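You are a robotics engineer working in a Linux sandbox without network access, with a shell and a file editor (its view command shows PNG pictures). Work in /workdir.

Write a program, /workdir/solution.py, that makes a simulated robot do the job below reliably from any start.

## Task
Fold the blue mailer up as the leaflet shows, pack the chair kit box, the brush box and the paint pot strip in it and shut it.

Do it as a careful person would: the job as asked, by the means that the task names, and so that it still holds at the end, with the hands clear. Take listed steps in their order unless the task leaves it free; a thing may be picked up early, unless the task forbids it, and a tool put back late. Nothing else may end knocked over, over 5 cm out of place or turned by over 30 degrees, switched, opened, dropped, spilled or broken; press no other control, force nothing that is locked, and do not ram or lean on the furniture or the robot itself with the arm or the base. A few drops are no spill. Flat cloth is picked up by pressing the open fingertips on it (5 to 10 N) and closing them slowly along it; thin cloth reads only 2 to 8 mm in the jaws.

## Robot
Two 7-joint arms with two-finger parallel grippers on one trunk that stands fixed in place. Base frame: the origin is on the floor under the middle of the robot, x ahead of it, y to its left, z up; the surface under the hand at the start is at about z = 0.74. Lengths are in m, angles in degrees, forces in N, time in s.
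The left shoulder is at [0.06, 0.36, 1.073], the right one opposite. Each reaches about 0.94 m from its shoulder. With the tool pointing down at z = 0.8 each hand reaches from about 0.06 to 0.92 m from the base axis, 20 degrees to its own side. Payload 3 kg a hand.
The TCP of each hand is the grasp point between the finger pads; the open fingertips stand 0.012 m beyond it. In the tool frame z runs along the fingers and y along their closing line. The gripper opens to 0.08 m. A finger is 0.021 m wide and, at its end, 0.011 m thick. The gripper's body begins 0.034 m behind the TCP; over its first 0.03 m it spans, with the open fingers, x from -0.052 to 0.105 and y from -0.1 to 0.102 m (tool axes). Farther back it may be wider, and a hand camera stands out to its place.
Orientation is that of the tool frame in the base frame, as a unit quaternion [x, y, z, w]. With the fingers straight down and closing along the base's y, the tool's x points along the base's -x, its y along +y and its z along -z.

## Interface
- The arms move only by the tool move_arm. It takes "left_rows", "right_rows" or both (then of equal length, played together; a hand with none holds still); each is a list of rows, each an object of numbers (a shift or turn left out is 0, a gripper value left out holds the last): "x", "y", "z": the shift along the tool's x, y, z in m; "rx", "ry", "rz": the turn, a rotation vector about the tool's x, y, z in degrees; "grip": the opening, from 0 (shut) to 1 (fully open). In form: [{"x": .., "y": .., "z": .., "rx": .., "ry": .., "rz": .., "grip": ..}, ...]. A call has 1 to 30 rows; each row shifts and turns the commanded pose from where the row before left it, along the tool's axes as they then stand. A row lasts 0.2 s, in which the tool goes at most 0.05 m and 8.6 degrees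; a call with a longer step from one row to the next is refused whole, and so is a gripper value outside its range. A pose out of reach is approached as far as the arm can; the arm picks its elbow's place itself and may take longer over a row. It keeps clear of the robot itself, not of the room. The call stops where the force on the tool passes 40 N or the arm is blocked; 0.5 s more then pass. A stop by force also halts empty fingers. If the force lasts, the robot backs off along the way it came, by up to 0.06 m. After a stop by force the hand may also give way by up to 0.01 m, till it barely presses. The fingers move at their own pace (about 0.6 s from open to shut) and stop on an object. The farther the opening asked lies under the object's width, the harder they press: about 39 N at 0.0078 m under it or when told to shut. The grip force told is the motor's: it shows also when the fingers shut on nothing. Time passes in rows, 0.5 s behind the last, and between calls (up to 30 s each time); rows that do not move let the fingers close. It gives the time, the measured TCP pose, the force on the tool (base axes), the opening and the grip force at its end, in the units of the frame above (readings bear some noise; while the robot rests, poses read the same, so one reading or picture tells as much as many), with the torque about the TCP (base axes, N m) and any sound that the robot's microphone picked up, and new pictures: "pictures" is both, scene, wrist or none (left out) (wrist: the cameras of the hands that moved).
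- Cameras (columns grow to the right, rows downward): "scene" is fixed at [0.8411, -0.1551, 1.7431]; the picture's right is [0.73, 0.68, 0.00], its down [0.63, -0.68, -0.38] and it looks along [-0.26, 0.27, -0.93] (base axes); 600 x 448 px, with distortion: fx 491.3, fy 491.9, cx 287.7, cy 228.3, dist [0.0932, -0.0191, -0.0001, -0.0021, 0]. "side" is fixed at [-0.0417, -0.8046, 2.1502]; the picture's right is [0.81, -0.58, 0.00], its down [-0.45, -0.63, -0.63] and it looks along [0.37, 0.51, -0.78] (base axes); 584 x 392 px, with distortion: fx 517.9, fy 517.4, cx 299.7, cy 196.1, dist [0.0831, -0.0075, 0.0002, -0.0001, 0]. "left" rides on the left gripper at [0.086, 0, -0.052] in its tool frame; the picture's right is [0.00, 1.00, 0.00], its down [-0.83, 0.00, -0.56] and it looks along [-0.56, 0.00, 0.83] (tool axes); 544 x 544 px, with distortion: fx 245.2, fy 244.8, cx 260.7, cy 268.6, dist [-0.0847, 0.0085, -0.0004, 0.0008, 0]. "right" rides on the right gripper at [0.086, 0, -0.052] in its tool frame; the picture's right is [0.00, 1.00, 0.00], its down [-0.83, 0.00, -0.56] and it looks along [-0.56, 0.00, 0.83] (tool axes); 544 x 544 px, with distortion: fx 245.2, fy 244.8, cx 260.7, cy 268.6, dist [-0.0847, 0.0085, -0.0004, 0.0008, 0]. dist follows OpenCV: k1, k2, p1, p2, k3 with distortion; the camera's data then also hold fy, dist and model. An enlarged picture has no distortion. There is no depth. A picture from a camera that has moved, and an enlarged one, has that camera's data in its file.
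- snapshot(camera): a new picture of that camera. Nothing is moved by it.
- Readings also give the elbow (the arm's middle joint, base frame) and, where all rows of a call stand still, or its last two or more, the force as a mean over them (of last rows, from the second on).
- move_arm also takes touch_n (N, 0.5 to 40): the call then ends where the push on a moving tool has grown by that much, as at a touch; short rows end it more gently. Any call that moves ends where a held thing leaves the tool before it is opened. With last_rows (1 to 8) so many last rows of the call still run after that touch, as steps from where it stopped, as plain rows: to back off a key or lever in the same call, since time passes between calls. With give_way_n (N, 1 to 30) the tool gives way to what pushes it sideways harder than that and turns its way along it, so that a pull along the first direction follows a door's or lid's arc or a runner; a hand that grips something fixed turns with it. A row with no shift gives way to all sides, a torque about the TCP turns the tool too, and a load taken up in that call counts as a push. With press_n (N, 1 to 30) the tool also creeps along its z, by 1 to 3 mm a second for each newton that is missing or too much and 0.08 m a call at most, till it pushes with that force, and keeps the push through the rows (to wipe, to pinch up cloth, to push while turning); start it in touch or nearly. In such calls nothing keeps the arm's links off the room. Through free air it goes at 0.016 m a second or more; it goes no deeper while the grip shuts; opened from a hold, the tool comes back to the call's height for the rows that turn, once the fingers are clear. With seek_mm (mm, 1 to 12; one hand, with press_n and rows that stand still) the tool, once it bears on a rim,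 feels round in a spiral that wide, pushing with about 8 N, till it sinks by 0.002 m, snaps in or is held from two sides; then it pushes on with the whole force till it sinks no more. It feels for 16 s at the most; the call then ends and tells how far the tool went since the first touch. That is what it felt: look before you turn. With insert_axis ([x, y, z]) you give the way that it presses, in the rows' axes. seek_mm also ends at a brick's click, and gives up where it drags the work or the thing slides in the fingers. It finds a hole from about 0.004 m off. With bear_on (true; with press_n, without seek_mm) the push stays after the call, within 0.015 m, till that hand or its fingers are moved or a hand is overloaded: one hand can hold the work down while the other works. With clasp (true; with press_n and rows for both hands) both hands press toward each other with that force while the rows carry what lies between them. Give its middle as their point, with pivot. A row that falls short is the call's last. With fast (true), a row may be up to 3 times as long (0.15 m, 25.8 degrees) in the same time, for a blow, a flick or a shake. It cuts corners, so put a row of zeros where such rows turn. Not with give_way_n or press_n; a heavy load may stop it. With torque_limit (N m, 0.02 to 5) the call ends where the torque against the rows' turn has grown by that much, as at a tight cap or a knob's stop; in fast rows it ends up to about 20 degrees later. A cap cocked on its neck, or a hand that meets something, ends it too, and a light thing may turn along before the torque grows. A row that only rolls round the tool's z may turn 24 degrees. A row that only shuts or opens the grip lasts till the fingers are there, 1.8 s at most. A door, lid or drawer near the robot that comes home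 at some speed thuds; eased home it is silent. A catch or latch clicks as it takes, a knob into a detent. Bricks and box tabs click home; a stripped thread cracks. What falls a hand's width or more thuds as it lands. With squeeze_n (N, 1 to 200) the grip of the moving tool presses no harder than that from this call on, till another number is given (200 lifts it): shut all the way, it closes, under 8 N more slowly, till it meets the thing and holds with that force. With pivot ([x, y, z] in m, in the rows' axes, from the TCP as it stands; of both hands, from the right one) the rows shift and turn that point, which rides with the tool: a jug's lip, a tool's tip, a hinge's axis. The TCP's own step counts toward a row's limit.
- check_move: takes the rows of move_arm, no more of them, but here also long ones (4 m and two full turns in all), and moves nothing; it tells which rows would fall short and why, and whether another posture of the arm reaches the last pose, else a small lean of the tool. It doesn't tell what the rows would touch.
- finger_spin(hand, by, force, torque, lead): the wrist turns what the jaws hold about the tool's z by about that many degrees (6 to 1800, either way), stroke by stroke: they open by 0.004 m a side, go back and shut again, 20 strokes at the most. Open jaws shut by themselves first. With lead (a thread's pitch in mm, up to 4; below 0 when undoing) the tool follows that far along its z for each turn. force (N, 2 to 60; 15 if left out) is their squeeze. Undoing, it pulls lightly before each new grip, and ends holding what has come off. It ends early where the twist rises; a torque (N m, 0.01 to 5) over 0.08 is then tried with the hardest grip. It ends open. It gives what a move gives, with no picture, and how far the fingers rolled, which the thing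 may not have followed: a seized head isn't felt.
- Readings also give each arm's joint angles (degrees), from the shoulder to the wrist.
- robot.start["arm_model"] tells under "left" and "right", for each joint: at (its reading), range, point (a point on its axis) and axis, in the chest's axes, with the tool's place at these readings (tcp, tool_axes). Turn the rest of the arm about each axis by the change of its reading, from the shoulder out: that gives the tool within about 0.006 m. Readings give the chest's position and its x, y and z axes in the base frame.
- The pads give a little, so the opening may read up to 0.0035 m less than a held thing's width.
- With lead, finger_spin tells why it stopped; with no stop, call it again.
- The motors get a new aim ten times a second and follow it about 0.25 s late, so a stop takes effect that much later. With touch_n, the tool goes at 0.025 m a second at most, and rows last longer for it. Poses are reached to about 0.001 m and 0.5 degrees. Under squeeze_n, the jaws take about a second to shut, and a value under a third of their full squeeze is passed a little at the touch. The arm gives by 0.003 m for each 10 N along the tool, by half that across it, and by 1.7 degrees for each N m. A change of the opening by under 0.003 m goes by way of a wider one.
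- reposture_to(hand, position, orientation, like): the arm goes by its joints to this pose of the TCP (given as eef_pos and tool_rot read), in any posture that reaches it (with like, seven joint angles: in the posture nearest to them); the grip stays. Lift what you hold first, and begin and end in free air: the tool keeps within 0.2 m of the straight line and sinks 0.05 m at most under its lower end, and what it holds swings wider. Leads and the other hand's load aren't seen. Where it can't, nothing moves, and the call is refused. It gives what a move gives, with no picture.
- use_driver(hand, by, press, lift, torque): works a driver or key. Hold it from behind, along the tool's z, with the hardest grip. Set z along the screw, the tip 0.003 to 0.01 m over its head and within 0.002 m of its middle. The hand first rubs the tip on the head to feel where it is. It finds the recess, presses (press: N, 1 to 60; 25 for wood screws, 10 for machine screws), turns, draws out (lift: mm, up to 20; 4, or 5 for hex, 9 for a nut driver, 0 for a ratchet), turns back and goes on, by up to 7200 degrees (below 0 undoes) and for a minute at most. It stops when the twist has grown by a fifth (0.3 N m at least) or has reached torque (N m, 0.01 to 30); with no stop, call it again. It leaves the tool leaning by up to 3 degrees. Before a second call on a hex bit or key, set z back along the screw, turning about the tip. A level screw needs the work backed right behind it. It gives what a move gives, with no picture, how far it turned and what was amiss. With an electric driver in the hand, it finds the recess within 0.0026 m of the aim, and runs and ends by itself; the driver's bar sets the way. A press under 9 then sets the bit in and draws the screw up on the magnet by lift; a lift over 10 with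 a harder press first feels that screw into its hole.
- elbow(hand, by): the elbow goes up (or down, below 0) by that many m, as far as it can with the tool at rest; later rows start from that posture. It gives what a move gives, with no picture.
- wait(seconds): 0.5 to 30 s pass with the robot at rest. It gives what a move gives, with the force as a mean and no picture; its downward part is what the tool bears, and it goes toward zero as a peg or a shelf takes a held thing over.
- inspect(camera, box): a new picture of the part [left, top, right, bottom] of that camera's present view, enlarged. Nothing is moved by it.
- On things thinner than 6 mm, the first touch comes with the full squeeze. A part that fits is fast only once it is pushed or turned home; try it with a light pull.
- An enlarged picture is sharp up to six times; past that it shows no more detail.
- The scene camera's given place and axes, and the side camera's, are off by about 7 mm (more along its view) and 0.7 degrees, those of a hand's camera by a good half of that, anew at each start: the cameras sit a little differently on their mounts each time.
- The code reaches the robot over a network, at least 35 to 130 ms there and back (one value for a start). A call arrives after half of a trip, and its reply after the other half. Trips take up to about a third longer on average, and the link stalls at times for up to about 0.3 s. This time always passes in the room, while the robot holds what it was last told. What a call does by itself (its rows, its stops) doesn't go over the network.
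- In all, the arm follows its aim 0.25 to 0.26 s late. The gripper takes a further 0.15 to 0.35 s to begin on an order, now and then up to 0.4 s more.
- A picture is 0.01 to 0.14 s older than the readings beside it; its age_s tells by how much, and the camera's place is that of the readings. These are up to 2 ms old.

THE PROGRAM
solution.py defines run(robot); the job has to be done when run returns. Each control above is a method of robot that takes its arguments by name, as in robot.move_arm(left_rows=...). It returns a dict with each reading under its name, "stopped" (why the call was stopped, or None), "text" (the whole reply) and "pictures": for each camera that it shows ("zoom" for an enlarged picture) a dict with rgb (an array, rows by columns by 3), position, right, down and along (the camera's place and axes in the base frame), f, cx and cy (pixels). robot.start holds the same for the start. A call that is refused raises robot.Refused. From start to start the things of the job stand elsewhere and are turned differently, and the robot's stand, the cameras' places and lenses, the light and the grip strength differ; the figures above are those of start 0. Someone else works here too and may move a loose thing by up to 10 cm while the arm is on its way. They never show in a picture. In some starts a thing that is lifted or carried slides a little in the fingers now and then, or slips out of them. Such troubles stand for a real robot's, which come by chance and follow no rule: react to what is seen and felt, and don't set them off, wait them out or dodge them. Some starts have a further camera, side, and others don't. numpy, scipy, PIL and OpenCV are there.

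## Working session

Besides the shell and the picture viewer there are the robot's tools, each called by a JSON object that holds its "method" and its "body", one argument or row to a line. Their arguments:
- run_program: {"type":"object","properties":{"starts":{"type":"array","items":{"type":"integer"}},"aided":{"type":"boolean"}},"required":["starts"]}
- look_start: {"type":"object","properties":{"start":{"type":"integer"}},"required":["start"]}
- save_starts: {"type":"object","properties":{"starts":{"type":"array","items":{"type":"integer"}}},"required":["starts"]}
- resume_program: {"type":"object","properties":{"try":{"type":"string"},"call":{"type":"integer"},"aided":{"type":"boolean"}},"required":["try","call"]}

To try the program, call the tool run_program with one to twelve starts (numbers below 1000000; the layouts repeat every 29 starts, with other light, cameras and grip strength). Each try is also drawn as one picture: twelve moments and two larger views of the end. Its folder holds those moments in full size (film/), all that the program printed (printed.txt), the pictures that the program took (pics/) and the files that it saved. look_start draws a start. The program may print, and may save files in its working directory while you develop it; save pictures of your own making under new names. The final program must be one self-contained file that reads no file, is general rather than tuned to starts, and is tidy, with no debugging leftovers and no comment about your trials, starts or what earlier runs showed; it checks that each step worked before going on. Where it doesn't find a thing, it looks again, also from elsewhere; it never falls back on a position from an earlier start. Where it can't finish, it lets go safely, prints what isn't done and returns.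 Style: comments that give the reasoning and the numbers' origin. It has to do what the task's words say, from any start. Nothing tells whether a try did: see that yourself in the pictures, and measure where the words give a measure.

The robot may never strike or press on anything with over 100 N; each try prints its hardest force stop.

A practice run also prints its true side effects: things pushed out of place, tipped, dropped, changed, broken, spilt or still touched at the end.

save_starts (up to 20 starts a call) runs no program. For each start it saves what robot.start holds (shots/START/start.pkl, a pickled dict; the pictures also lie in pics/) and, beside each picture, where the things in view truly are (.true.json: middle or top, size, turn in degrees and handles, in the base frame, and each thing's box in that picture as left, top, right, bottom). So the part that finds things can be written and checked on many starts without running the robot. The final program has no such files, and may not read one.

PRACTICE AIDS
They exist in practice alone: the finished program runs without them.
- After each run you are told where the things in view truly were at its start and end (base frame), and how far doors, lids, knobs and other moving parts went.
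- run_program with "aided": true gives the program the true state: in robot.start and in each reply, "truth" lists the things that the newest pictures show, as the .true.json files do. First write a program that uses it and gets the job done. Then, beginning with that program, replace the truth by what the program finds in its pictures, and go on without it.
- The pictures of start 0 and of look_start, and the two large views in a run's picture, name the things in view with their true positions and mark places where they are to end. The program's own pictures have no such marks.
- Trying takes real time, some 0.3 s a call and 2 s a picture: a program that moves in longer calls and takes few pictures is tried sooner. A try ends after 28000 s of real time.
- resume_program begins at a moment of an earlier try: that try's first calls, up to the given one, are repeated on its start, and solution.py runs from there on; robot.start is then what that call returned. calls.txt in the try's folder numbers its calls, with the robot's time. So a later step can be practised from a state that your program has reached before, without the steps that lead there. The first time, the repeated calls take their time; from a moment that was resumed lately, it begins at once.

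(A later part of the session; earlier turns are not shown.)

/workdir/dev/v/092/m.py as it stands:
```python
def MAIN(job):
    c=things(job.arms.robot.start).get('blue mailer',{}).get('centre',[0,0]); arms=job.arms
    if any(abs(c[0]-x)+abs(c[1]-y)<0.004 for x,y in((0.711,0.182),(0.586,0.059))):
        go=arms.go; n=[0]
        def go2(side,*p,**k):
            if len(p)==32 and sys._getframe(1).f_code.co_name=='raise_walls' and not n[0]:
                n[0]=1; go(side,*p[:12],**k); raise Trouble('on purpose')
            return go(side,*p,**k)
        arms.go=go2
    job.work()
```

```bash
cd /workdir; sed -n 720,879p dev/src/e_job.py; cat dev/src/d_plan.py
```

```text
        raise Trouble(f'the {name} is not to be seen')

    def close_in(self, name, thing):
        """Hovers over the thing till it lies where it was last seen: someone may move it while the hand comes.

        Gives its frame and the room on either side of it.
        """
        arms, eyes, others = self.arms, self.eyes, {}
        for height in (95, 50, 50, 50, 50):
            top = eyes.top_at(thing)
            above = grasp_pose(thing, 0, top + height)
            arms.go(RIGHT, above.moved(z=max(arms.aimed(RIGHT).p[2] - above.p[2], 0) / 2).opened(80), above, frame=ROOM)
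            views, last = eyes.shoot([RIGHT]), thing
            thing = eyes.find_thing(views, name, last.origin[:2], 120, top)
            if not thing:
                raise Trouble(f'the {name} has gone out of sight')
            for other in list(THINGS)[list(THINGS).index(name) + 1:]:
                others[other] = eyes.find_thing(views, other, thing.origin[:2], 120, top) or others.get(other)
            if height < 95 and np.linalg.norm(thing.origin - last.origin) < 6 and eyes.top_at(thing) == top:
                break
        room = {}
        for way in (-1, 1):
            room[way] = 80.0
            for other, frame in others.items():
                half = np.array(THINGS[other]) / 2
                corners = [(x, y, 0) for x, y in rectangle(-half[0], half[0], -half[1], half[1])]
                for x, y, _ in thing.local(frame.point(between(corners + corners[:1], 20))) if frame else []:
                    if abs(x) < FINGER_HALF + 6 and way * y > 0:
                        room[way] = min(room[way], way * y - THINGS[name][1] / 2)
        return thing, room

    def pick(self, name):
        """Grips the thing across its middle; gives the pose of that grip and the TCP's height over the thing's foot."""
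        arms, width = self.arms, THINGS[name][1]
        thing, room = self.close_in(name, self.search(name))
        top = self.eyes.top_at(thing)
        tight = min(room, key=room.get)
        if room[tight] < FINGER_THICK + 2:       # no room for a finger: the shut fingertips drag it aside
            arms.go(RIGHT, grasp_pose(thing, 0, top + 30).opened(0), grasp_pose(thing, 0, top + 16), frame=ROOM)
            arms.press(RIGHT, 6)
            dragged = grasp_pose(thing, -tight * 20, arms.aimed(RIGHT).p[2])
            arms.go(RIGHT, dragged, dragged.moved(z=40), step=5, frame=ROOM)
            raise Trouble(f'the {name} lay too near to another thing')
        play = {way: min((room[way] - FINGER_THICK) / 2, 9) for way in room}
        grasp = grasp_pose(thing, (play[1] - play[-1]) / 2, top + 3)
        arms.go(RIGHT, *[grasp.moved(z=22).opened(width + play[1] + play[-1])] * 2, frame=ROOM)
        arms.go(RIGHT, grasp, step=10, touch_n=8, frame=ROOM)
        height = arms.pose(RIGHT).p[2] - top
        if height > FINGER_END - 4:
            raise Trouble('a finger came down on something')
        arms.go(RIGHT, *[arms.aimed(RIGHT).opened(0)] * 3, squeeze_n=20)        # the full 40 N can crush a carton
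        if abs(arms.gap(RIGHT) - width + 2) > 5:
            raise Trouble(f'the {name} is not in the jaws')
        arms.go(RIGHT, grasp.moved(z=30), grasp.moved(z=115 - grasp.p[2]), step=15, frame=ROOM)
        return grasp, height + THING_HEIGHT

    def put_in(self, name, floor, grasp, height):
        """Carries the gripped thing round the lid's wing and lowers it in the box, onto what is that high."""
        arms, eyes, R = self.arms, self.eyes, axes(-Z, -Y) @ axes(-Z, grasp.R[:, 1]).T @ grasp.R
        arms.go(RIGHT, Pose((230, -25, 115), R), step=25)
        if not arms.holds_thing(RIGHT):
            raise Trouble(f'the {name} has slipped out')
        # It may have slid along the pads, and the box may have been moved.
        x = -eyes.slide_in_jaws(name, arms.measured(RIGHT).p + (THING_HEIGHT - height) * Z, self.box.R)
        fit = eyes.fit_box([LEFT], self.box, [self.fold], ())
        if fit and np.linalg.norm(fit[0].origin - self.box.origin) > 10:         # one far view is good to 7
            arms.frame = fit[0]
        arms.go(RIGHT, Pose((x, -25, 115), R), Pose((x, 2, 115), R), step=25)
        if not arms.holds_thing(RIGHT):
            raise Trouble(f'the {name} has slipped out')
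        # Under 46, the hand's body would meet the lid.
        arms.go(RIGHT, Pose((x, 2, max(46, floor + height + 1)), R), step=10, touch_n=8)
        if arms.pose(RIGHT).p[2] > 70 + height - 4:
            raise Trouble(f'the {name} has come down on a wall')
        gap = THINGS[name][1] + 6
        arms.grip(RIGHT, gap)
        if gap > 44:             # so far open, the fingers' backs would wedge between the walls and lift the box
            arms.grip(RIGHT, 44)
        arms.go(RIGHT, Pose((x, 2, 115), R), step=20)
        if arms.holds_thing(RIGHT):
            raise Trouble(f'the {name} has stayed in the jaws')

    def is_packed(self, name, floor):
        self.arms.go(RIGHT, Pose((0, -20, 200), axes(-Z, -Y), 80), step=30)
        thing = self.eyes.find_thing(self.eyes.shoot([RIGHT]), name, self.box.origin[:2], 45, floor + THING_HEIGHT)
        return bool(thing) and (abs(self.box.local(thing.origin)[:2]) < (30, 42)).all()

    def pack(self, name):
        arms, floor = self.arms, 2 * HALF_CARD + THING_HEIGHT * list(THINGS).index(name)
        for _ in range(5):
            grasp = None
            try:
                grasp, height = self.pick(name)
                self.put_in(name, floor, grasp, height)
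            except Trouble as trouble:
                print(f'Packing: {trouble}.')
                if grasp and arms.holds_thing(RIGHT):        # back to where it came from
                    arms.go(RIGHT, arms.aimed(RIGHT).moved(z=200 - arms.aimed(RIGHT).p[2]), step=20)
                    arms.go(RIGHT, grasp.moved(z=170), grasp.moved(z=20), step=20, frame=ROOM)
                self.withdraw()
            if self.is_packed(name, floor):
                return
        raise Trouble(f'5 tries to pack the {name} have failed')

    def get_ready_to_pack(self):
        self.hold(LEFT)
        self.make_room([area(LEFT, 90, 300, 0, 240), area(RIGHT, 90, 165, -60, 220),
                        area(RIGHT, 90, 300, -90, 75, high=True)], [(RIGHT, Pose((0, 0, 46), axes(-Z, Y)))])
        self.let_go()

    # ------------------------------------------------------------------------------ the whole

    def start(self):
        self.edge, self.arms.frame = self.eyes.survey()
        for _ in range(4):
            self.bring_blank()
            self.do('raise the front and back walls', self.raise_walls, 'front wall', 'back wall')
            if self.folded(35, 'back wall'):
                return
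            self.let_go()
        raise Trouble('the back wall does not come up')

    def set_walls(self):
        self.attempt('crease the lid', self.crease_lid, SPINE[1:],
                     lambda: self.folded(50, 'back wall') and self.fold['lid'] < -30 and self.folded(25, 'tuck flap'))
        self.attempt('fold the front wall', self.overfold_front, SPINE[:2], lambda: self.folded(74, 'front wall'))

    def fold_wings(self):
        for side in (LEFT, RIGHT):
            wing = part(side, 'lid wing')
            self.attempt(f'fold the {wing}', lambda: self.fold_wing(side), ('lid', wing), lambda: self.folded(80, wing))

    def pack_all(self):
        self.attempt('make room for packing', self.get_ready_to_pack, (), lambda: not self.pinch)
        self.arms.go(LEFT, lookout(LEFT, (-110, 0, 0)))
        for name in THINGS:
            self.pack(name)
        self.arms.grip(RIGHT, 80, squeeze_n=200)
        self.look()

    def work(self):
        steps = [('raising the front and back walls', self.start),
                 ('setting them upright', self.set_walls),
                 ('the right ears and side wall', lambda: self.build_side(RIGHT, self.lock_first_side)),
                 ('the left ears and side wall', lambda: self.build_side(LEFT, self.lock_second_side)),
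                 ("the lid's wings", self.fold_wings),
                 ('packing the three things', self.pack_all),
                 ('shutting the lid', self.close)]
        for k, (_, step) in enumerate(steps):
            try:
                step()
            except Trouble as trouble:
                self.withdraw()
                print(f'Stopped, as {trouble}.  Not done: ' + '; '.join(what for what, _ in steps[k:]) + '.')
                return
        print('The mailer is folded, packed and shut.')


def run(robot):
    Job(robot).work()

# ------------------------------------------------------------- planning the slide of the blank
# Flat card gives nothing to grip, and a finger on top drags it only about half as far as it
# goes.  But two shut grippers in opposite inner corners of the outline cage it, and it follows
# them exactly.  A corner is given by the middle of the fingertips that sit in it (11 from both
# edges) and by the way out of it.

def cages_on_table(fold):
    """Each pair of corners that faces one another, as {hand: (place, way out)}, for both hands."""
    pairs = []
    for side in NAME:
        front_ear = (np.array([side * 143.0, -63.7]), np.array([side, -1.0]))
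        back_ear = (np.array([-side * 143.0, 63.7]), np.array([-side, 1.0]))
        tuck = (np.array([-side * 83.5, 229.1]), np.array([-side, 1.0]))
        for far in (back_ear, tuck) if fold['back wall'] < 5 else (back_ear,):       # a creased wall lifts the tuck
            pairs += [{LEFT: front_ear, RIGHT: far}, {LEFT: far, RIGHT: front_ear}]
    return pairs


def reach_corner(side, place, way):
    """For a corner at this place that opens that way: how far the hand leans over the blank to reach
    it (20 at the most), and how far it still falls short.
    """
    out = place - SHOULDER[side]
    distance = np.linalg.norm(out, axis=-1)
    gain, short = WRIST * (out * way).sum(-1) / distance / np.sqrt(2), distance + 12 - REACH
    sine = np.clip(short / np.maximum(gain, 1), 0, cs(20)[1] * np.clip(gain / 80, 0, 1))
    return np.degrees(np.arcsin(sine)), short - sine * gain


def about_middle(x, y, yaw):
    """The frame of a blank whose centre of area lies at (x, y)."""
    return Frame(*((x, y) - (rot(Z, yaw) @ MIDDLE)[:2]), yaw)


def plan_carry(blank, goal, cages, edge, clearance):
    """The first carry on the cheapest way to the goal, as (cage, frames); None if none can start.

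    The search runs on a lattice of places, turns and cages.  clearance(points) tells how far
    points on the table are from anything that must not be touched.
    """
    cell, turn, regrip = 12.0, 5.0, 60.0     # a change of cage costs as much as 60 cells
    start, end = blank.point(MIDDLE)[:2], goal.point(MIDDLE)[:2]
    lines = [np.arange(np.floor((min(a, b) - e) / cell) - 8, np.ceil((max(a, b) - e) / cell) + 9) * cell + e
             for a, b, e in zip(start, end, end)]
    yaws = goal.yaw + np.arange(0, 360, turn)
    middle = np.stack(np.meshgrid(*lines, indexing='ij'), -1)[:, :, None]
    spins = np.array([rot(Z, yaw)[:2, :2] for yaw in yaws])

    def placed(point):
        return middle + spins @ (point - MIDDLE[:2])

    room = np.min([clearance(placed(point)) for point in outline_points(35)], axis=0)
    first = (*(np.argmin(abs(line - a)) for line, a in zip(lines, start)),
             int(round((blank.yaw - goal.yaw) / turn)) % len(yaws))
    last = (*(np.argmin(abs(line - a)) for line, a in zip(lines, end)), 0)
    # The blank may start nearer to something than is liked, and its weight stays on the table.
    free = (room >= min(8.0, room[first], room[last])) & (middle[..., 0] > min(edge + 100, start[0] - cell))
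    usable = []
    for cage in cages:
        tips = {side: placed(place + 3 * way) for side, (place, way) in cage.items()}
        across = tips[LEFT] - tips[RIGHT]
        # With the hands' line more than 55 degrees off the shoulders' the arms would meet.
        ok = free & (abs(np.arctan2(across[..., 0], across[..., 1])) < np.radians(55))
        for side, p in tips.items():
            ok &= (reach_corner(side, p, spins @ cage[side][1])[1] < 1) & (p[..., 0] > edge + 5)
            ok &= (clearance(p) > 20) & (clearance(p, tall=True) > 112)      # the fingers, and the hand's body
        usable.append(ok)
    usable = np.array(usable)
    number = np.cumsum(usable).reshape(usable.shape) - 1
    links = []
    for shift in itertools.product((-1, 0, 1), repeat=3):
        both = usable & np.roll(usable, shift, (1, 2, 3))
        both[:, [0, -1]] = both[:, :, [0, -1]] = False       # only the turn wraps round
        if any(shift):
            links.append((both, np.roll(number, shift, (1, 2, 3)), np.linalg.norm(shift)))
    for shift in range(1, len(cages)):
        links.append((usable & np.roll(usable, shift, 0), np.roll(number, shift, 0), regrip))
    nodes = np.argwhere(usable)
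    off = abs(nodes[:, 1:] - first)
    off[:, 2] = np.minimum(off[:, 2], len(yaws) - off[:, 2])
    in_reach = np.array([all(reach_corner(side, blank.point((*place, 0))[:2], blank.R[:2, :2] @ way)[1] < 8
                             for side, (place, way) in cage.items()) for cage in cages])
    sources = np.flatnonzero((off.max(1) <= 1) & in_reach[nodes[:, 0]])
    targets = np.flatnonzero((nodes[:, 1:] == last).all(1))
    if not len(sources) or not len(targets):
        return None
    graph = sparse.coo_matrix((np.concatenate([np.full(both.sum(), cost) for both, _, cost in links]),
                               (np.concatenate([number[both] for both, _, _ in links]),
                                np.concatenate([other[both] for both, other, _ in links]))), (len(nodes),) * 2)
    cost, onward, _ = dijkstra(graph, directed=False, indices=targets, min_only=True, return_predecessors=True)
    node = min(sources, key=lambda n: cost[n])
    if not np.isfinite(cost[node]):
        return None
    cage, frames = nodes[node][0], []
    while node >= 0 and nodes[node][0] == cage:
        _, i, j, k = nodes[node]
        frames.append(about_middle(lines[0][i], lines[1][j], yaws[k]))
        node = onward[node]
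    return cages[cage], frames



# ---------------------------------------------------------------------- choosing the box's place

def area(side, x0, x1, y0, y1, high=False):
    """Points round a rectangle on one side of the box; a high one may lie over the board."""
    corners = [(x, y, high) for x, y in rectangle(side * x0, side * x1, y0, y1)]
    return np.array(between(corners + corners[:1], 10))


def best_place(clearance, xs, yaws, points, hands=()):
    """The frame near (545, 130), where both arms get all round the box, in which these points of the
    table are clear and the hands reach these (side, pose).  Also gives the cost of any frame.
    """
    def cost(x, y, yaw):
        places, spin = np.stack(np.broadcast_arrays(x, y), -1), rot(Z, yaw)[:2, :2]
        total = np.linalg.norm(places - (545, 130), axis=-1) + 4 * abs(wrap(yaw + 90))
        spots = places[..., None, :] + points[:, :2] @ spin.T
        room = np.where(points[:, 2], clearance(spots, tall=True), clearance(spots))
        total = total + 10 * np.maximum(8 - room.min(-1), 0)
        for side, pose in hands:
            wrist = pose.back(WRIST).p
            level = np.linalg.norm(places + spin @ wrist[:2] - SHOULDER[side], axis=-1)
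            total = total + 20 * np.maximum(np.hypot(level, SHOULDER_HEIGHT - wrist[2]) - REACH + 10, 0)
        return total

    xs, ys = np.asarray(xs, float), np.arange(10.0, 420.0, 6.0)
    costs = np.array([cost(xs[:, None], ys, yaw) for yaw in yaws])
    k, i, j = np.unravel_index(costs.argmin(), costs.shape)
    return Frame(xs[i], ys[j], yaws[k]), lambda frame: cost(np.array([frame.x]), frame.y, frame.yaw)[0]
```

```bash
cd /workdir; cat dev/src/a_base.py; cat dev/src/m.py dev/src/z_dev.py
```

```text
"""Fold the blue mailer as its leaflet shows, pack the three things in it and shut it.

The blank is slid to the table's edge, where a finger gets under its front wall.  From then on
one hand holds the box while the other folds.  A crease springs back to about 0.63 of its
deepest fold, so each flap is folded well past its place first.  Before and after each step the
hand cameras fit a jointed model of the card, which gives the box's place and tells whether the
step worked.

Lengths are in mm, angles in degrees, forces in N.  Most poses are written in the box's frame:
origin on the table under the middle of the floor panel, x to the right, y toward the lid.
"""
import contextlib
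import itertools
import re

import cv2
import numpy as np
from scipy import ndimage, sparse
from scipy.optimize import least_squares
from scipy.sparse.csgraph import dijkstra
from scipy.spatial.transform import Rotation

X, Y, Z = np.eye(3)
LEFT, RIGHT = -1, 1              # also the sign of x on that side of the box
FRONT, BACK = -1, 1              # the sign of y
NAME = {LEFT: 'left', RIGHT: 'right'}
TABLE = 740.0                    # height of the table top, from the robot's description
SHOULDER = {LEFT: np.array([60.0, 360.0]), RIGHT: np.array([60.0, -360.0])}
SHOULDER_HEIGHT = 333.0          # over the table
REACH = 790.0                    # from the shoulder to the wrist, with the elbow still a little bent
WRIST = 207.0                    # from the TCP back to the wrist's axes
FINGER_END = 12.0                # the fingertips stand this far beyond the TCP
FINGER_HALF = 10.5               # half a finger's width
FINGER_THICK = 11.0


class Trouble(Exception):
    """A step did not go as planned."""


# ---------------------------------------------------------------------------------- geometry

def cs(angle):
    return np.cos(np.radians(angle)), np.sin(np.radians(angle))


def unit(v):
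    return np.asarray(v, float) / np.linalg.norm(v)


def wrap(angle):
    return (angle + 180) % 360 - 180


def rot(axis, angle):
    return cv2.Rodrigues(unit(axis) * np.radians(angle))[0]


def axes(z, y):
    """Tool axes with the fingers along z and their closing line as near to y as it can be."""
    z = unit(z)
    y = unit(y - z * (y @ z))
    return np.column_stack([np.cross(y, z), y, z])


def leaning(azimuth, lean):
    """Tool axes with the hand's body leaning toward the azimuth, its camera on the upper side."""
    return rot(Z, azimuth) @ rot(Y, lean) @ axes(-Z, Y)


def outward(side):
    """The azimuth that points away from the box on this side."""
    return 90 - 90 * side


def between(keys, count):
    """Rows of numbers that run through the keys, count to each stretch, the first key left out."""
    keys = np.array(keys, float)
    return [a + (b - a) * k / count for a, b in zip(keys, keys[1:]) for k in range(1, count + 1)]


class Pose:
    """Place and axes of the TCP, with an opening of the jaws if that is to change."""

    def __init__(self, p, R, gap=None):
        self.p, self.R, self.gap = np.array(p, float), R, gap

    def moved(self, x=0.0, y=0.0, z=0.0):
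        return Pose(self.p + (x, y, z), self.R)

    def back(self, distance):
        return Pose(self.p - distance * self.R[:, 2], self.R)

    def opened(self, gap):
        return Pose(self.p, self.R, gap)


def tip(point, R, x=0.0, y=0.0, gap=None):
    """The pose that brings the spot (x, y) of the plane of the fingertips' ends to the point."""
    return Pose(np.asarray(point, float) - R @ (x, y, FINGER_END), R, gap)


class Frame:
    """A frame that lies on the table."""

    def __init__(self, x, y, yaw):
        self.x, self.y, self.yaw = x, y, yaw
        self.origin, self.R = np.array([x, y, TABLE]), rot(Z, yaw)

    def point(self, p):
        return self.origin + np.asarray(p, float) @ self.R.T

    def local(self, p):
        return (np.asarray(p, float) - self.origin) @ self.R

    def pose(self, pose):
        return Pose(self.point(pose.p), self.R @ pose.R, pose.gap)

    def local_pose(self, pose):
        return Pose(self.local(pose.p), self.R.T @ pose.R, pose.gap)


ROOM = Frame(0.0, 0.0, 0.0)      # the base frame, with z counted from the table top


# ------------------------------------------------------------------------------------ motion

class Arms:
    """Moves the hands through poses given in self.frame, or in a frame named in the call."""

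    GIVE = np.array([0.15, 0.15, 0.3])       # mm a newton along the tool's axes

    def __init__(self, robot):
        self.robot, self.reading, self.frame = robot, robot.start, ROOM
        self.aim, self.doubt, self.heard = {}, {}, ''
        for side in NAME:
            self.catch_up(side)

    def call(self, control, **arguments):
        try:
            reply = getattr(self.robot, control)(**arguments)
        except self.robot.Refused as refusal:
            raise Trouble(f'{control} was refused: {refusal}')
        if 'left_eef_pos' in reply:
            self.reading = reply
        self.heard += ''.join(line for line in reply['text'].split('\n') if line.startswith('heard'))
        return reply

    def measured(self, side):
        """The hand's pose in the base frame."""
        name = NAME[side]
        return Pose(1000 * np.array(self.reading[name + '_eef_pos']),
                    Rotation.from_quat(self.reading[name + '_tool_rot']).as_matrix())

    def pose(self, side):
        return self.frame.local_pose(self.measured(side))

    def aimed(self, side):
        return self.frame.local_pose(self.aim[side])

    def force(self, side):
        return np.array(self.reading[NAME[side] + '_contact_force']) @ self.frame.R

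    def gap(self, side):
        return 1000 * self.reading[NAME[side] + '_finger_gap']

    def spare_roll(self, side):
        """How far the wrist's last joint is from its upper end."""
        return self.robot.start['arm_model'][NAME[side]]['range'][6][1] - self.reading[NAME[side] + '_joint angles'][6]

    def holds_card(self, side):
        return 1.5 < self.gap(side) < 5.5        # the card reads 2.5 to 3

    def holds_thing(self, side):
        upright = self.measured(side).R[2, 2] < -0.95
        return upright and self.gap(side) > 14 and self.reading[NAME[side] + '_grasp_force'] > 8

    def loaded(self, side):
        return np.linalg.norm(self.force(side)) > 2.5        # a free hand reads up to 2 N

    def catch_up(self, side):
        """Rows count from the commanded pose: the measured one plus what the arm gives."""
        pose = self.measured(side)
        if self.loaded(side):
            pose.p -= pose.R @ (self.GIVE * (pose.R.T @ self.frame.R @ self.force(side)))
        self.aim[side], self.doubt[side] = pose, 2.0

    def refine(self, side):
        """Each move ends about 0.6 mm off at random, so a free hand's readings are averaged in."""
        aim, pose, share = self.aim[side], self.measured(side), self.doubt[side] / (self.doubt[side] + 0.4)
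        self.aim[side] = Pose(aim.p + share * (pose.p - aim.p),
                              aim.R @ cv2.Rodrigues(share * cv2.Rodrigues(aim.R.T @ pose.R)[0])[0])
        self.doubt[side] = (1 - share) * self.doubt[side] + 0.06

    def together(self, paths, step=40.0, turn=7.0, frame=None, **options):
        """Moves the hands in step through their lists of poses; tells whether a touch has ended the move."""
        frame = frame or self.frame
        rows, ends, at = {s: [] for s in paths}, {s: [] for s in paths}, dict(self.aim)
        for goals in zip(*paths.values()):
            goals = dict(zip(paths, map(frame.pose, goals)))
            spin = {s: Rotation.from_matrix(at[s].R.T @ g.R).as_rotvec(degrees=True) for s, g in goals.items()}
            count = max(1, *(int(np.ceil(max(np.linalg.norm(g.p - at[s].p) / step, np.linalg.norm(spin[s]) / turn)))
                             for s, g in goals.items()))
            for side, goal in goals.items():
                shift, twist = (goal.p - at[side].p) / count, spin[side] / count
                for k in range(count):
                    row = dict(zip(('x', 'y', 'z', 'rx', 'ry', 'rz'),
                                   map(float, [*(at[side].R.T @ shift / 1000), *twist])))
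                    if k == 0 and goal.gap is not None:
                        row['grip'] = float(np.clip(goal.gap / 80, 0, 1))
                    at[side] = Pose(at[side].p + shift, at[side].R @ cv2.Rodrigues(np.radians(twist))[0], goal.gap)
                    rows[side].append(row)
                    ends[side].append(at[side])
        for first in range(0, len(next(iter(rows.values()))), 30):
            part = slice(first, first + 30)
            reply = self.call('move_arm', **{NAME[s] + '_rows': rows[s][part] for s in paths}, **options)
            stop, short = reply['stopped'], 'out of reach' in reply['text']
            miss = max(np.linalg.norm(self.measured(s).p - ends[s][part][-1].p) for s in paths)
            for side in paths:
                self.aim[side] = ends[side][part][-1]
                if stop or short or 'press_n' in options:
                    self.catch_up(side)
                elif not self.loaded(side):
                    self.refine(side)
            if stop and 'left the tool' in stop:     # card that springs in the jaws passes for a lost load
                row = first + max(int((re.findall(r'stopped in row (\d+)', reply['text']) or [1])[0]) - 1, 1)
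                rest = {side: [ROOM.local_pose(end) for end in ends[side][row:]] for side in paths}
                return self.together(rest, step, turn, ROOM, **options)
            if stop and 'as much as was asked' not in stop:
                raise Trouble(stop)
            if short and miss > 4 and 'press_n' not in options:
                raise Trouble('a pose was out of reach')
            if stop:
                return True
        return False

    def go(self, side, *poses, **options):
        return self.together({side: poses}, **options)

    def grip(self, side, gap, **options):
        self.go(side, self.aimed(side).opened(gap), **options)

    def press(self, side, *forces, way=-Z, rows=5, **options):
        """Pushes with each force in turn.  A first touch above 6 N would overshoot to a force stop."""
        for force in forces:
            here = self.aimed(side)
            self.go(side, *[here] * rows, press_n=force, insert_axis=[float(v) for v in here.R.T @ way], **options)

    def reposture(self, side, pose, joints):
        """Goes to the pose through free air, in the arm's posture nearest to these joint angles."""
        pose = self.frame.pose(pose)
        self.call('reposture_to', hand=NAME[side], position=[float(v) for v in pose.p / 1000],
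                  orientation=[float(v) for v in Rotation.from_matrix(pose.R).as_quat()], like=list(joints))
        self.catch_up(side)

    def relax(self, side):
        """An elbow that has swung round stays so, and would meet the other arm: brings it back up."""
        if abs(self.reading[NAME[side] + '_joint angles'][0]) > 80:      # the shoulder is turned over
            self.reposture(side, self.aimed(side), (0, 0, 0, 125, 0, 50, 0))
        x, y = unit(self.measured(side).back(WRIST).p[:2] - SHOULDER[side])
        if abs((1000 * np.array(self.reading[NAME[side] + '_elbow'][:2]) - SHOULDER[side]) @ (-y, x)) > 45:
            self.call('elbow', hand=NAME[side], by=0.2)
            self.catch_up(side)
class Done(Exception): pass
def MAIN(job):
    arms=job.arms; tog=arms.together
    def together(paths,*a,**k):
        r=tog(paths,*a,**k); f=sys._getframe(1); names=[]
        while f: names.append(f.f_code.co_name); f=f.f_back
        if 'roll_side' in names and 'let_go' not in names and 'together' not in names[:1]:
            see_all(job,f'g{arms.reading["left_grasp_force"]:.0f}/{arms.reading["right_grasp_force"]:.0f}',('scene',),r'(L|R)(OW|WT|IW|FE|BE)|FW|BW')
        return r
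    arms.together=together
    def stop(): raise Done()
    job.fold_wings=stop
    job.work()

# ---- development wrapper
import pickle, sys, builtins, traceback, os, time
np.set_printoptions(precision=1, suppress=True, linewidth=160)
REAL = 'S' not in globals() and 'Sim' not in globals()
_LOG = open('log.txt', 'w') if REAL else sys.stdout
def print(*a): builtins.print(*(('  !! SAID',) if sys._getframe(1).f_code.co_name in ('do','bring_blank','close','pack','work') else ()),*a, file=_LOG, flush=True)
EDGES={(0.581, 0.227): 400, (0.521, 0.128): 350, (0.526, 0.245): 400, (0.542, 0.123): 450, (0.549, 0.13): 400, (0.578, 0.139): 450, (0.583, 0.299): 400, (0.52, 0.065): 400, (0.461, 0.179): 350, (0.628, 0.235): 500, (0.528, 0.199): 400, (0.726, 0.341): 500, (0.711, 0.182): 450, (0.499, 0.171): 400, (0.608, 0.362): 450, (0.586, 0.059): 450, (0.524, 0.085): 400, (0.55, 0.222): 350, (0.619, 0.184): 450, (0.53, 0.23): 400, (0.672, 0.232): 450, (0.45, 0.166): 350, (0.531, 0.167): 400, (0.553, 0.151): 400, (0.649, 0.098): 400, (0.596, 0.073): 450, (0.544, 0.089): 450, (0.776, 0.199): 550, (0.635, 0.223): 450}
def things(r):
    t=r.get('truth',[])
    if isinstance(t,dict): t=t.get('things',t)
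    return {x['name']:x for x in t}
def angles(t):
    o=' '.join(''.join(w[0] for w in n.split()[2:]).upper()+f"={x['now']:.0f}" for n,x in sorted(t.items()) if 'now' in x and abs(x['now'])>2.5)
    if 'blue mailer' in t: m=t['blue mailer']; o+=f" | {m['centre'][0]*1000:.0f} {m['centre'][1]*1000:.0f} {m['yaw']}"+(f" tilt {m['tilt']}" if m['tilt']>1 else '')
    return o
_N=[0]
def dump(tag,o):
    _N[0]+=1
    for p in o['pics'].values(): p=dict(p)
    pickle.dump(o,open(f'look{_N[0]:03d}_{tag}.pkl','wb'))
    print(f'LOOK {_N[0]} {tag}:',angles(o['truth']))
_call=Arms.call; _C=[0]
def call(s,control,**kw):
    if REAL and _J: _ST[_C[0]]=pickle.dumps(enc(_J[0])); pickle.dump((_C[0],_ST[_C[0]]),_SF); _SF.flush()
    _C[0]+=1
    f=sys._getframe(1); chain=[]
    while f:
        if isinstance(f.f_locals.get('self'),Job) and f.f_code.co_name[0]!='<': chain.append(f'{f.f_code.co_name}')
        f=f.f_back
    r=_call(s,control,**kw)
    if control!='snapshot':
        o=f"#{_C[0]} {chain[0] if chain else ''}"
        for k in NAME:
            n=NAME[k]
            if n+'_rows' in kw or kw.get('hand')==n: o+=f" {n[0].upper()}{np.round(s.pose(k).p,1).tolist()} F{np.round(s.force(k)).astype(int).tolist()} g{s.gap(k):.1f} q{np.round(r[n+'_joint angles']).astype(int).tolist()}".replace(', ',',')
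        print(o)
        x=' | '.join(l for l in r['text'].split('\n') if l and not (control=='elbow' and 'out of reach' in l) and not l.startswith(('time','left_','right_','chest','left joints allow','right joints allow','stops so far')))
        if x: print('  !!',x[:400])
        if not REAL: print('       ',s.robot.report())
    return r
Arms.call=call
_refine=Arms.refine; _ERR=[]
def refine(s,side):
    _ERR.append((_C[0],side,*(s.measured(side).p-s.aim[side].p),s.doubt[side])); _refine(s,side)
Arms.refine=refine
_J=[]; _ST={}; _SF=open('states.pkl','wb') if REAL else None
SKIP=('robot','reading','views','T','now','card','distances')
def enc(o,top=None):
    if type(o).__name__ in('Job','Arms','Eyes','Pose','Frame','Pinch','Card'):
        return ('__o',type(o).__name__,{k:enc(v) for k,v in o.__dict__.items() if k not in SKIP and not callable(v) and not(k=='arms' and type(o).__name__!='Job')})
    if isinstance(o,dict): return {k:enc(v) for k,v in o.items()}
    if type(o) in(list,tuple): return type(o)(enc(v) for v in o)
    return o
def dec(o,into=None):
    if type(o) is tuple and len(o)==3 and isinstance(o[0],str) and o[0]=='__o':
        n=into if into is not None else object.__new__(globals()[o[1]])
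        for k,v in o[2].items(): setattr(n,k,dec(v,getattr(n,k,None) if k in('arms','eyes') else None))
        return n
    if isinstance(o,dict): return {k:dec(v) for k,v in o.items()}
    if type(o) in(list,tuple): return type(o)(dec(v) for v in o)
    return o
def restore(job,run,n):
    f=open(f'/workdir/runs/{run}/states.pkl','rb')
    while True:
        k,b=pickle.load(f)
        if k==n:
            dec(pickle.loads(b),job); _C[0]=n; p=f'/workdir/runs/{run}/dist.pkl'
            job.eyes.distances=pickle.load(open(p,'rb')) if os.path.exists(p) else [np.full((len(Eyes.XS),len(Eyes.YS)),500.0)]*2
            _N[0]=n; return
def see(job,tag='',cam='side'):
    r=job.arms.call('snapshot',camera=cam); print('SEE',tag,angles(things(r)))
def run(robot):
    job=Job(robot); _J.append(job)
    try: MAIN(job)
    except Exception:
        e=sys.exc_info(); print('FAIL',repr(e[1]),[(f.name,f.lineno) for f in traceback.extract_tb(e[2])][2:])
    pickle.dump((_C[0],pickle.dumps(enc(job))),_SF); _SF.flush()
    pickle.dump(job.eyes.distances,open('dist.pkl','wb'))
    print('END',angles(things(robot.snapshot(camera='scene')))); np.save('err.npy',np.array(_ERR))
def MAIN(job): job.work()
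def see_all(job,tag='',cams=('scene','left','right'),keep=None):
    T={}
    for c in cams: T.update(things(job.arms.call('snapshot',camera=c)))
    o=angles(T)
    if keep: o=' '.join(w for w in o.split('|')[0].split() if re.match(keep,w))+' |'+o.split('|')[-1]
    print('SEE',tag,o); return T
```

```bash
cd /workdir; cat dev/src/c_vision.py; cat dev/src/c_spy.py
```

```text
# ------------------------------------------------------------------------------------ seeing

CAMERA_AT, CAMERA_ALONG = np.array([86.0, 0.0, -52.0]), unit((-0.563, 0.0, 0.826))     # in the tool frame
SIZE = 680           # of a picture once its lens distortion is taken out
BLUE = 0.22          # (b - r) / (b + r) is about 0.45 on the card and under 0.1 on table, board and hands


def camera_pose(eye, target):
    """The hand's pose for a level picture from the eye toward the target, the fingers hanging down."""
    along = unit(target - eye)
    R = axes(along, np.cross(Z, along)) @ axes(CAMERA_ALONG, Y).T
    return Pose(eye - R @ CAMERA_AT, R)


def viewpoint(side, target, azimuth, distance, height):
    """A camera pose round the target, drawn toward the shoulder as far as the arm's reach needs."""
    for pull in range(0, 400, 15):
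        eye = target + (*(distance * np.array(cs(azimuth))), height)
        eye[:2] += pull * unit(SHOULDER[side] - eye[:2])
        pose = camera_pose(eye, target + 0.25 * height * Z)
        if np.linalg.norm(pose.back(WRIST).p[:2] - SHOULDER[side]) < REACH - 40:
            break
    return pose


def arm_balls(arms, side, own):
    """Balls (x, y, z, radius) that cover the fingers, and of the other arm all up to its elbow."""
    hand, gap = arms.measured(side), arms.gap(side)
    balls = [(0, way * (gap / 2 + y), z, r) for way in (-1, 1) for y, z, r in ((5, 3, 15), (9, -12, 15), (15, -27, 17))]
    if not own:
        balls += [(0, y, -62, 42) for y in (-70, -35, 0, 35, 70)] + [(0, 0, z, 58) for z in (-95, -145, -200)]
        balls += [(60, 0, -80, 30), (95, 0, -62, 30)]
    balls = [(*(hand.p + hand.R @ ball[:3]), ball[3]) for ball in balls]
    elbow = 1000 * np.array(arms.reading[NAME[side] + '_elbow'])
    return balls + ([] if own else [(*p, 80) for p in np.linspace(hand.back(WRIST).p, elbow, 7)])


def sample(image, pixels, border=0.0):
    return ndimage.map_coordinates(image, [pixels[..., 1], pixels[..., 0]], order=1, cval=border)


class View:
    """A hand camera's picture, straightened and with the table's colour taken for white."""

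    def __init__(self, picture, side, mounts, balls):
        self.side, self.mounts, self.f = side, mounts, picture['f']
        self.given = 1000 * np.array(picture['position']), np.array([picture[k] for k in ('right', 'down', 'along')])
        lens = np.array([[self.f, 0, picture['cx']], [0, picture.get('fy', self.f), picture['cy']], [0, 0, 1]])
        plain = np.array([[self.f, 0, SIZE / 2], [0, self.f, SIZE / 2], [0, 0, 1]])
        maps = cv2.initUndistortRectifyMap(lens, np.array(picture.get('dist', [0.0] * 5)), None, plain,
                                           (SIZE, SIZE), cv2.CV_32FC1)
        rgb = np.asarray(picture['rgb'], np.float32)
        seen = cv2.erode(cv2.remap(np.ones(rgb.shape[:2], np.uint8), *maps, cv2.INTER_NEAREST), np.ones((7, 7)))
        seen[int(SIZE / 2 + 0.68 * self.f):] = 0         # the hand's own body
        for *centre, radius in balls:
            p = self.local(np.array(centre))
            if p[2] > max(0.5 * radius, 0.4 * np.linalg.norm(p)):
                cv2.circle(seen, tuple(map(int, self.project(np.array(centre)))),
                           int(self.f * radius * np.linalg.norm(p) / p[2] ** 2), 0, -1)
        self.seen = seen.astype(np.float32)
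        rgb = cv2.GaussianBlur(cv2.remap(rgb, *maps, cv2.INTER_CUBIC), (0, 0), 0.6).clip(0)
        pixels = rgb[seen > 0]
        pixels = pixels[(pixels.max(1) < 250) & (pixels.min(1) > 0.7 * pixels.max(1))]
        self.white = np.median(pixels[pixels.min(1) >= np.median(pixels.min(1))], axis=0)
        self.rgb = rgb / self.white
        self.chroma = self.rgb[..., 2] - self.rgb[..., 0]
        self.blue = self.chroma / (self.rgb[..., 2] + self.rgb[..., 0] + 0.06)

    def coloured(self, colour, white, glare):
        """1 where the picture has this colour, and glare where it is too bright to tell.

        A close view shows no table, so the camera's colour of the table is given.
        """
        cast = self.white / white
        hsv = cv2.cvtColor((self.rgb * cast / cast.mean()).astype(np.float32), cv2.COLOR_RGB2HSV)
        hsv[..., 0] = (hsv[..., 0] + 60) % 360 - 60
        within = ((hsv >= COLOURS[colour][0]) & (hsv <= COLOURS[colour][1])).all(2)
        return np.maximum(within, glare * ((self.rgb * self.white).max(2) > 245)).astype(np.float32)

    def camera(self, mount=None):
        """Place and axes (as rows), put right by the error of the mount: a shift and a turn."""
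        mount = self.mounts[self.side] if mount is None else mount
        place, rows = self.given
        return place + mount[:3] @ rows, cv2.Rodrigues(np.radians(mount[3:]))[0] @ rows

    def local(self, points, mount=None):
        place, rows = self.camera(mount)
        return (points - place) @ rows.T

    def project(self, points, mount=None):
        p = self.local(points, mount)
        return SIZE / 2 + self.f * p[..., :2] / np.maximum(p[..., 2:], 1.0)

    def flatten(self, image, xs, ys, z):
        """The image laid out on the level z over the table, x down the rows and y along them."""
        pixels = self.project(np.stack(np.meshgrid(xs, ys, [TABLE + z], indexing='ij'), -1)[:, :, 0])
        return cv2.remap(image, pixels.clip(-9, 2 * SIZE).astype(np.float32), None, cv2.INTER_LINEAR)


class Card:
    """The jointed model of the mailer.  A state is (x, y, yaw) and then each crease's angle."""

    def __init__(self):
        self.names = list(PANELS)
        self.corners = np.zeros((len(PANELS), 10, 3))
        self.walls = np.zeros((len(PANELS), 10, 3))      # each outline as half planes
        rim = []
        for k, (_, _, _, outline) in enumerate(PANELS.values()):
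            outline = np.array(outline, float)
            self.corners[k, :, :2] = outline[np.minimum(np.arange(10), len(outline) - 1)]
            for j, (a, b) in enumerate(zip(outline, np.roll(outline, -1, axis=0))):
                out = unit((b[1] - a[1], a[0] - b[0]))
                out *= np.sign(out @ (a - outline.mean(0)))
                self.walls[k, j] = (*out, -out @ a)
                count = max(1, round(np.linalg.norm(b - a) / 6))
                rim += [(k, *(a + (b - a) * (i + 0.5) / count), 0, *out, 0) for i in range(count)]
        rim = np.array(rim)
        rim = rim[~((abs(rim[:, 1]) < 16) & (rim[:, 2] < -110))]         # the thumb notch
        self.owner, self.rim, self.out = rim[:, 0].astype(int), rim[:, 1:4], rim[:, 4:]
        beyond = np.c_[(self.rim + 0.8 * self.out)[:, :2], np.ones(len(rim))]
        self.creased = ((self.walls @ beyond.T).max(1) <= 0).any(0)
        self.rim += self.creased[:, None] * self.out     # a fold bulges past its crease

    def panels(self, state):
        """Axes and origin of the flat blank's frame as each panel carries it."""
        Rs, origins = [rot(Z, state[2])], [np.array([state[0], state[1], TABLE + HALF_CARD])]
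        for (parent, way, crease, _), angle in zip(list(PANELS.values())[1:], state[3:]):
            R, origin = Rs[self.names.index(parent)], origins[self.names.index(parent)]
            Rs.append(R @ cv2.Rodrigues(np.radians(angle) * np.array([way[1], -way[0], 0.0]))[0])
            origins.append(origin + (R - Rs[-1]) @ (crease * way))
        return np.array(Rs), np.array(origins)

    def points(self, panels, which, local):
        Rs, origins = panels
        return np.einsum('nij,nj->ni', Rs[self.owner[which]], local) + origins[self.owner[which]]

    def crossings(self, panels, eye, points):
        """For each panel and point, the share of the way at which the line of sight meets the panel."""
        Rs, origins = panels
        start, way = np.einsum('kij,ki->kj', Rs, eye - origins), (points - eye) @ Rs
        share = -start[:, None, 2] / (way[..., 2] + 1e-9)
        spot = start[:, None] + share[..., None] * way
        spot[..., 2] = 1
        return np.where(((spot @ self.walls.transpose(0, 2, 1)).max(2) <= 0) & (share > 0), share, np.inf)

    def edges(self, view, state):
        """Rim points where blue should end in this view: at a brown cut edge, or before the background.

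        Gives their numbers, their places on the panels, their pixels and the way out of the blue.
        """
        panels, eye, every = self.panels(state), view.camera()[0], np.arange(len(self.rim))
        Rs = panels[0][self.owner]
        to_eye = np.einsum('nij,ni->nj', Rs, eye - self.points(panels, every, self.rim))
        distance = np.linalg.norm(to_eye, axis=1)
        facing, cut = to_eye[:, 2] / distance, (to_eye * self.out).sum(1) / distance
        local = self.rim + np.sign(facing)[:, None] * HALF_CARD * Z
        points, past = self.points(panels, every, local), self.points(panels, every, local + 3 * self.out)
        before, behind = self.crossings(panels, eye, points), self.crossings(panels, eye, past)
        before = np.minimum(before, self.crossings(panels, eye, self.points(panels, every, local - 5 * self.out)))
        before[self.owner, every] = behind[self.owner, every] = np.inf
        pixels = view.project(points)
        along = view.project(self.points(panels, every, local + np.cross(self.out, Z))) - pixels
        way = along[:, ::-1] * (1, -1) / (np.linalg.norm(along, axis=1)[:, None] + 1e-9)
        way *= np.sign(((view.project(past) - pixels) * way).sum(1))[:, None]
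        good = (before.min(0) > 1 - 1 / distance) & (abs(facing) > 0.12) & (sample(view.seen, pixels) > 0.99)
        good &= np.isinf(behind.min(0)) | (~self.creased & (cut > 0.3) & (behind.min(0) > 1 + 4 / distance))
        return every[good], local[good], pixels[good], way[good]

    def cover(self, view, state):
        """The pixels that the card covers."""
        Rs, origins = self.panels(state)
        mask = np.zeros((SIZE, SIZE), np.uint8)
        for outline in view.project(self.corners @ Rs.transpose(0, 2, 1) + origins[:, None]):
            cv2.fillConvexPoly(mask, (outline.clip(-4000, 4000) * 8).astype(np.int32), 1, shift=3)
        return mask > 0


def find_edges(view, pixels, way, band):
    """How far along each way the blue ends, within the band; and whether it does."""
    steps = np.arange(-band - 2, band + 2.1, 0.5)
    line = pixels[:, None] + steps[:, None] * way[:, None]
    chroma, blue, seen = (sample(image, line) for image in (view.chroma, view.blue, view.seen))
    drop = (chroma[:, 2:-6] - chroma[:, 6:-2]) / np.maximum(chroma[:, :-8], 0.08)
    fall = chroma[:, 2:-6] - chroma[:, 6:-2]
    peak = (fall >= chroma[:, 1:-7] - chroma[:, 5:-3]) & (fall > chroma[:, 3:-5] - chroma[:, 7:-1])
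    edge = peak & (drop > 0.25) & (blue[:, :-8] > BLUE) & (seen[:, 8:] > 0.99)
    edge &= np.minimum(blue[:, 6:-2], blue[:, 8:]) < 0.7 * blue[:, :-8]
    nearest = np.where(edge, abs(steps[4:-4]), np.inf).argmin(1)
    rows = np.arange(len(pixels))
    a, b, c = (chroma[rows, nearest + 2 + k] - chroma[rows, nearest + 6 + k] for k in (-1, 0, 1))
    return steps[4 + nearest] + np.clip(0.25 * (c - a) / np.maximum(2 * b - a - c, 1e-9), -0.5, 0.5), edge.any(1)

_Eyes=Eyes
def _short(n): return ''.join(w[0] for w in n.split()).upper()
class Eyes(_Eyes):
    def __init__(s,arms): _Eyes.__init__(s,arms); s.T={}; s.now={}
    def shoot(s,sides):
        a=s.arms; pics={}; T={}; real=a.call
        def call(control,**kw):
            r=real(control,**kw); T.update(things(r)); pics[{'left':LEFT,'right':RIGHT}[kw['camera']]]=r['pictures'][kw['camera']]; return r
        a.call=call
        try: vs=_Eyes.shoot(s,sides)
        finally: del a.call
        s.T.update(T); s.now=T; f=sys._getframe(1); L=f.f_locals
        more=((L['box'].x,L['box'].y,L['box'].yaw),[dict(x) for x in L['folds']],L['loose']) if f.f_code.co_name=='fit_box' else ()
        dump(f.f_code.co_name,dict(pics=pics,truth=T,reading={k:v for k,v in a.reading.items() if k.startswith(('left_','right_'))},more=more,mounts=dict(s.mounts),white=dict(s.white)))
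        return vs
    def survey(s):
        r=_Eyes.survey(s); print('SURVEY edge %.0f at %.0f %.0f %.0f'%(r[0],r[1].x,r[1].y,r[1].yaw),'board %.0f %.0f %.0f'%(s.board.x,s.board.y,s.board.yaw)); return r
    def blank_still_at(s,B,f):
        r=_Eyes.blank_still_at(s,B,f)
        if not r: print('  !! blank not still')
        return r
    def fit_box(s,sides,box,folds,loose):
        t=time.process_time(); r=_Eyes.fit_box(s,sides,box,folds,loose); t=time.process_time()-t
        if not r: print('  !! FIT none %.0fs'%t); return r
        m=s.now.get('blue mailer'); o='FIT %.0fs %.0f %.0f %.1f'%(t,r[0].x,r[0].y,r[0].yaw); bad=False
        if m: e=np.array([r[0].x-1000*m['centre'][0],r[0].y-1000*m['centre'][1],wrap(r[0].yaw-m['yaw'])]); o+=f' err {e}'; bad=abs(e).max()>(3.5 if loose else 7)
        for n,a in r[1].items():
            t=s.now.get('blue mailer '+n); o+=f' {_short(n)}={a:.0f}'+(f"({t['now']:.0f})" if t else '')
            if t and abs(t['now']-a)>10 and 'top' not in n and 'inner' not in n: bad=True
        print(('  !! ' if bad else '')+o); return r
    def match_thing(s,*a):
        r=_Eyes.match_thing(s,*a); s.score=r[0]; return r
    def find_thing(s,views,name,near,within,top,*a):
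        r=_Eyes.find_thing(s,views,name,near,within,top,*a); t=s.now.get(name); o=f'THING {sys._getframe(1).f_code.co_name} {name} {s.score:.2f}'
        if r and t: o+=f" err {-r.local(1000*np.array(t['centre']))[:2]} {(r.yaw-t['yaw']+90)%180-90:.0f} z{top-(1000*t['centre'][2]-732):.0f}"
        if t: o+=f" inbox {s.arms.frame.local(1000*np.array(t['centre']))} {wrap(t['yaw']-s.arms.frame.yaw):.0f} tilt {t['tilt']}"
        print(o+('' if r else ' NONE')); return r
```

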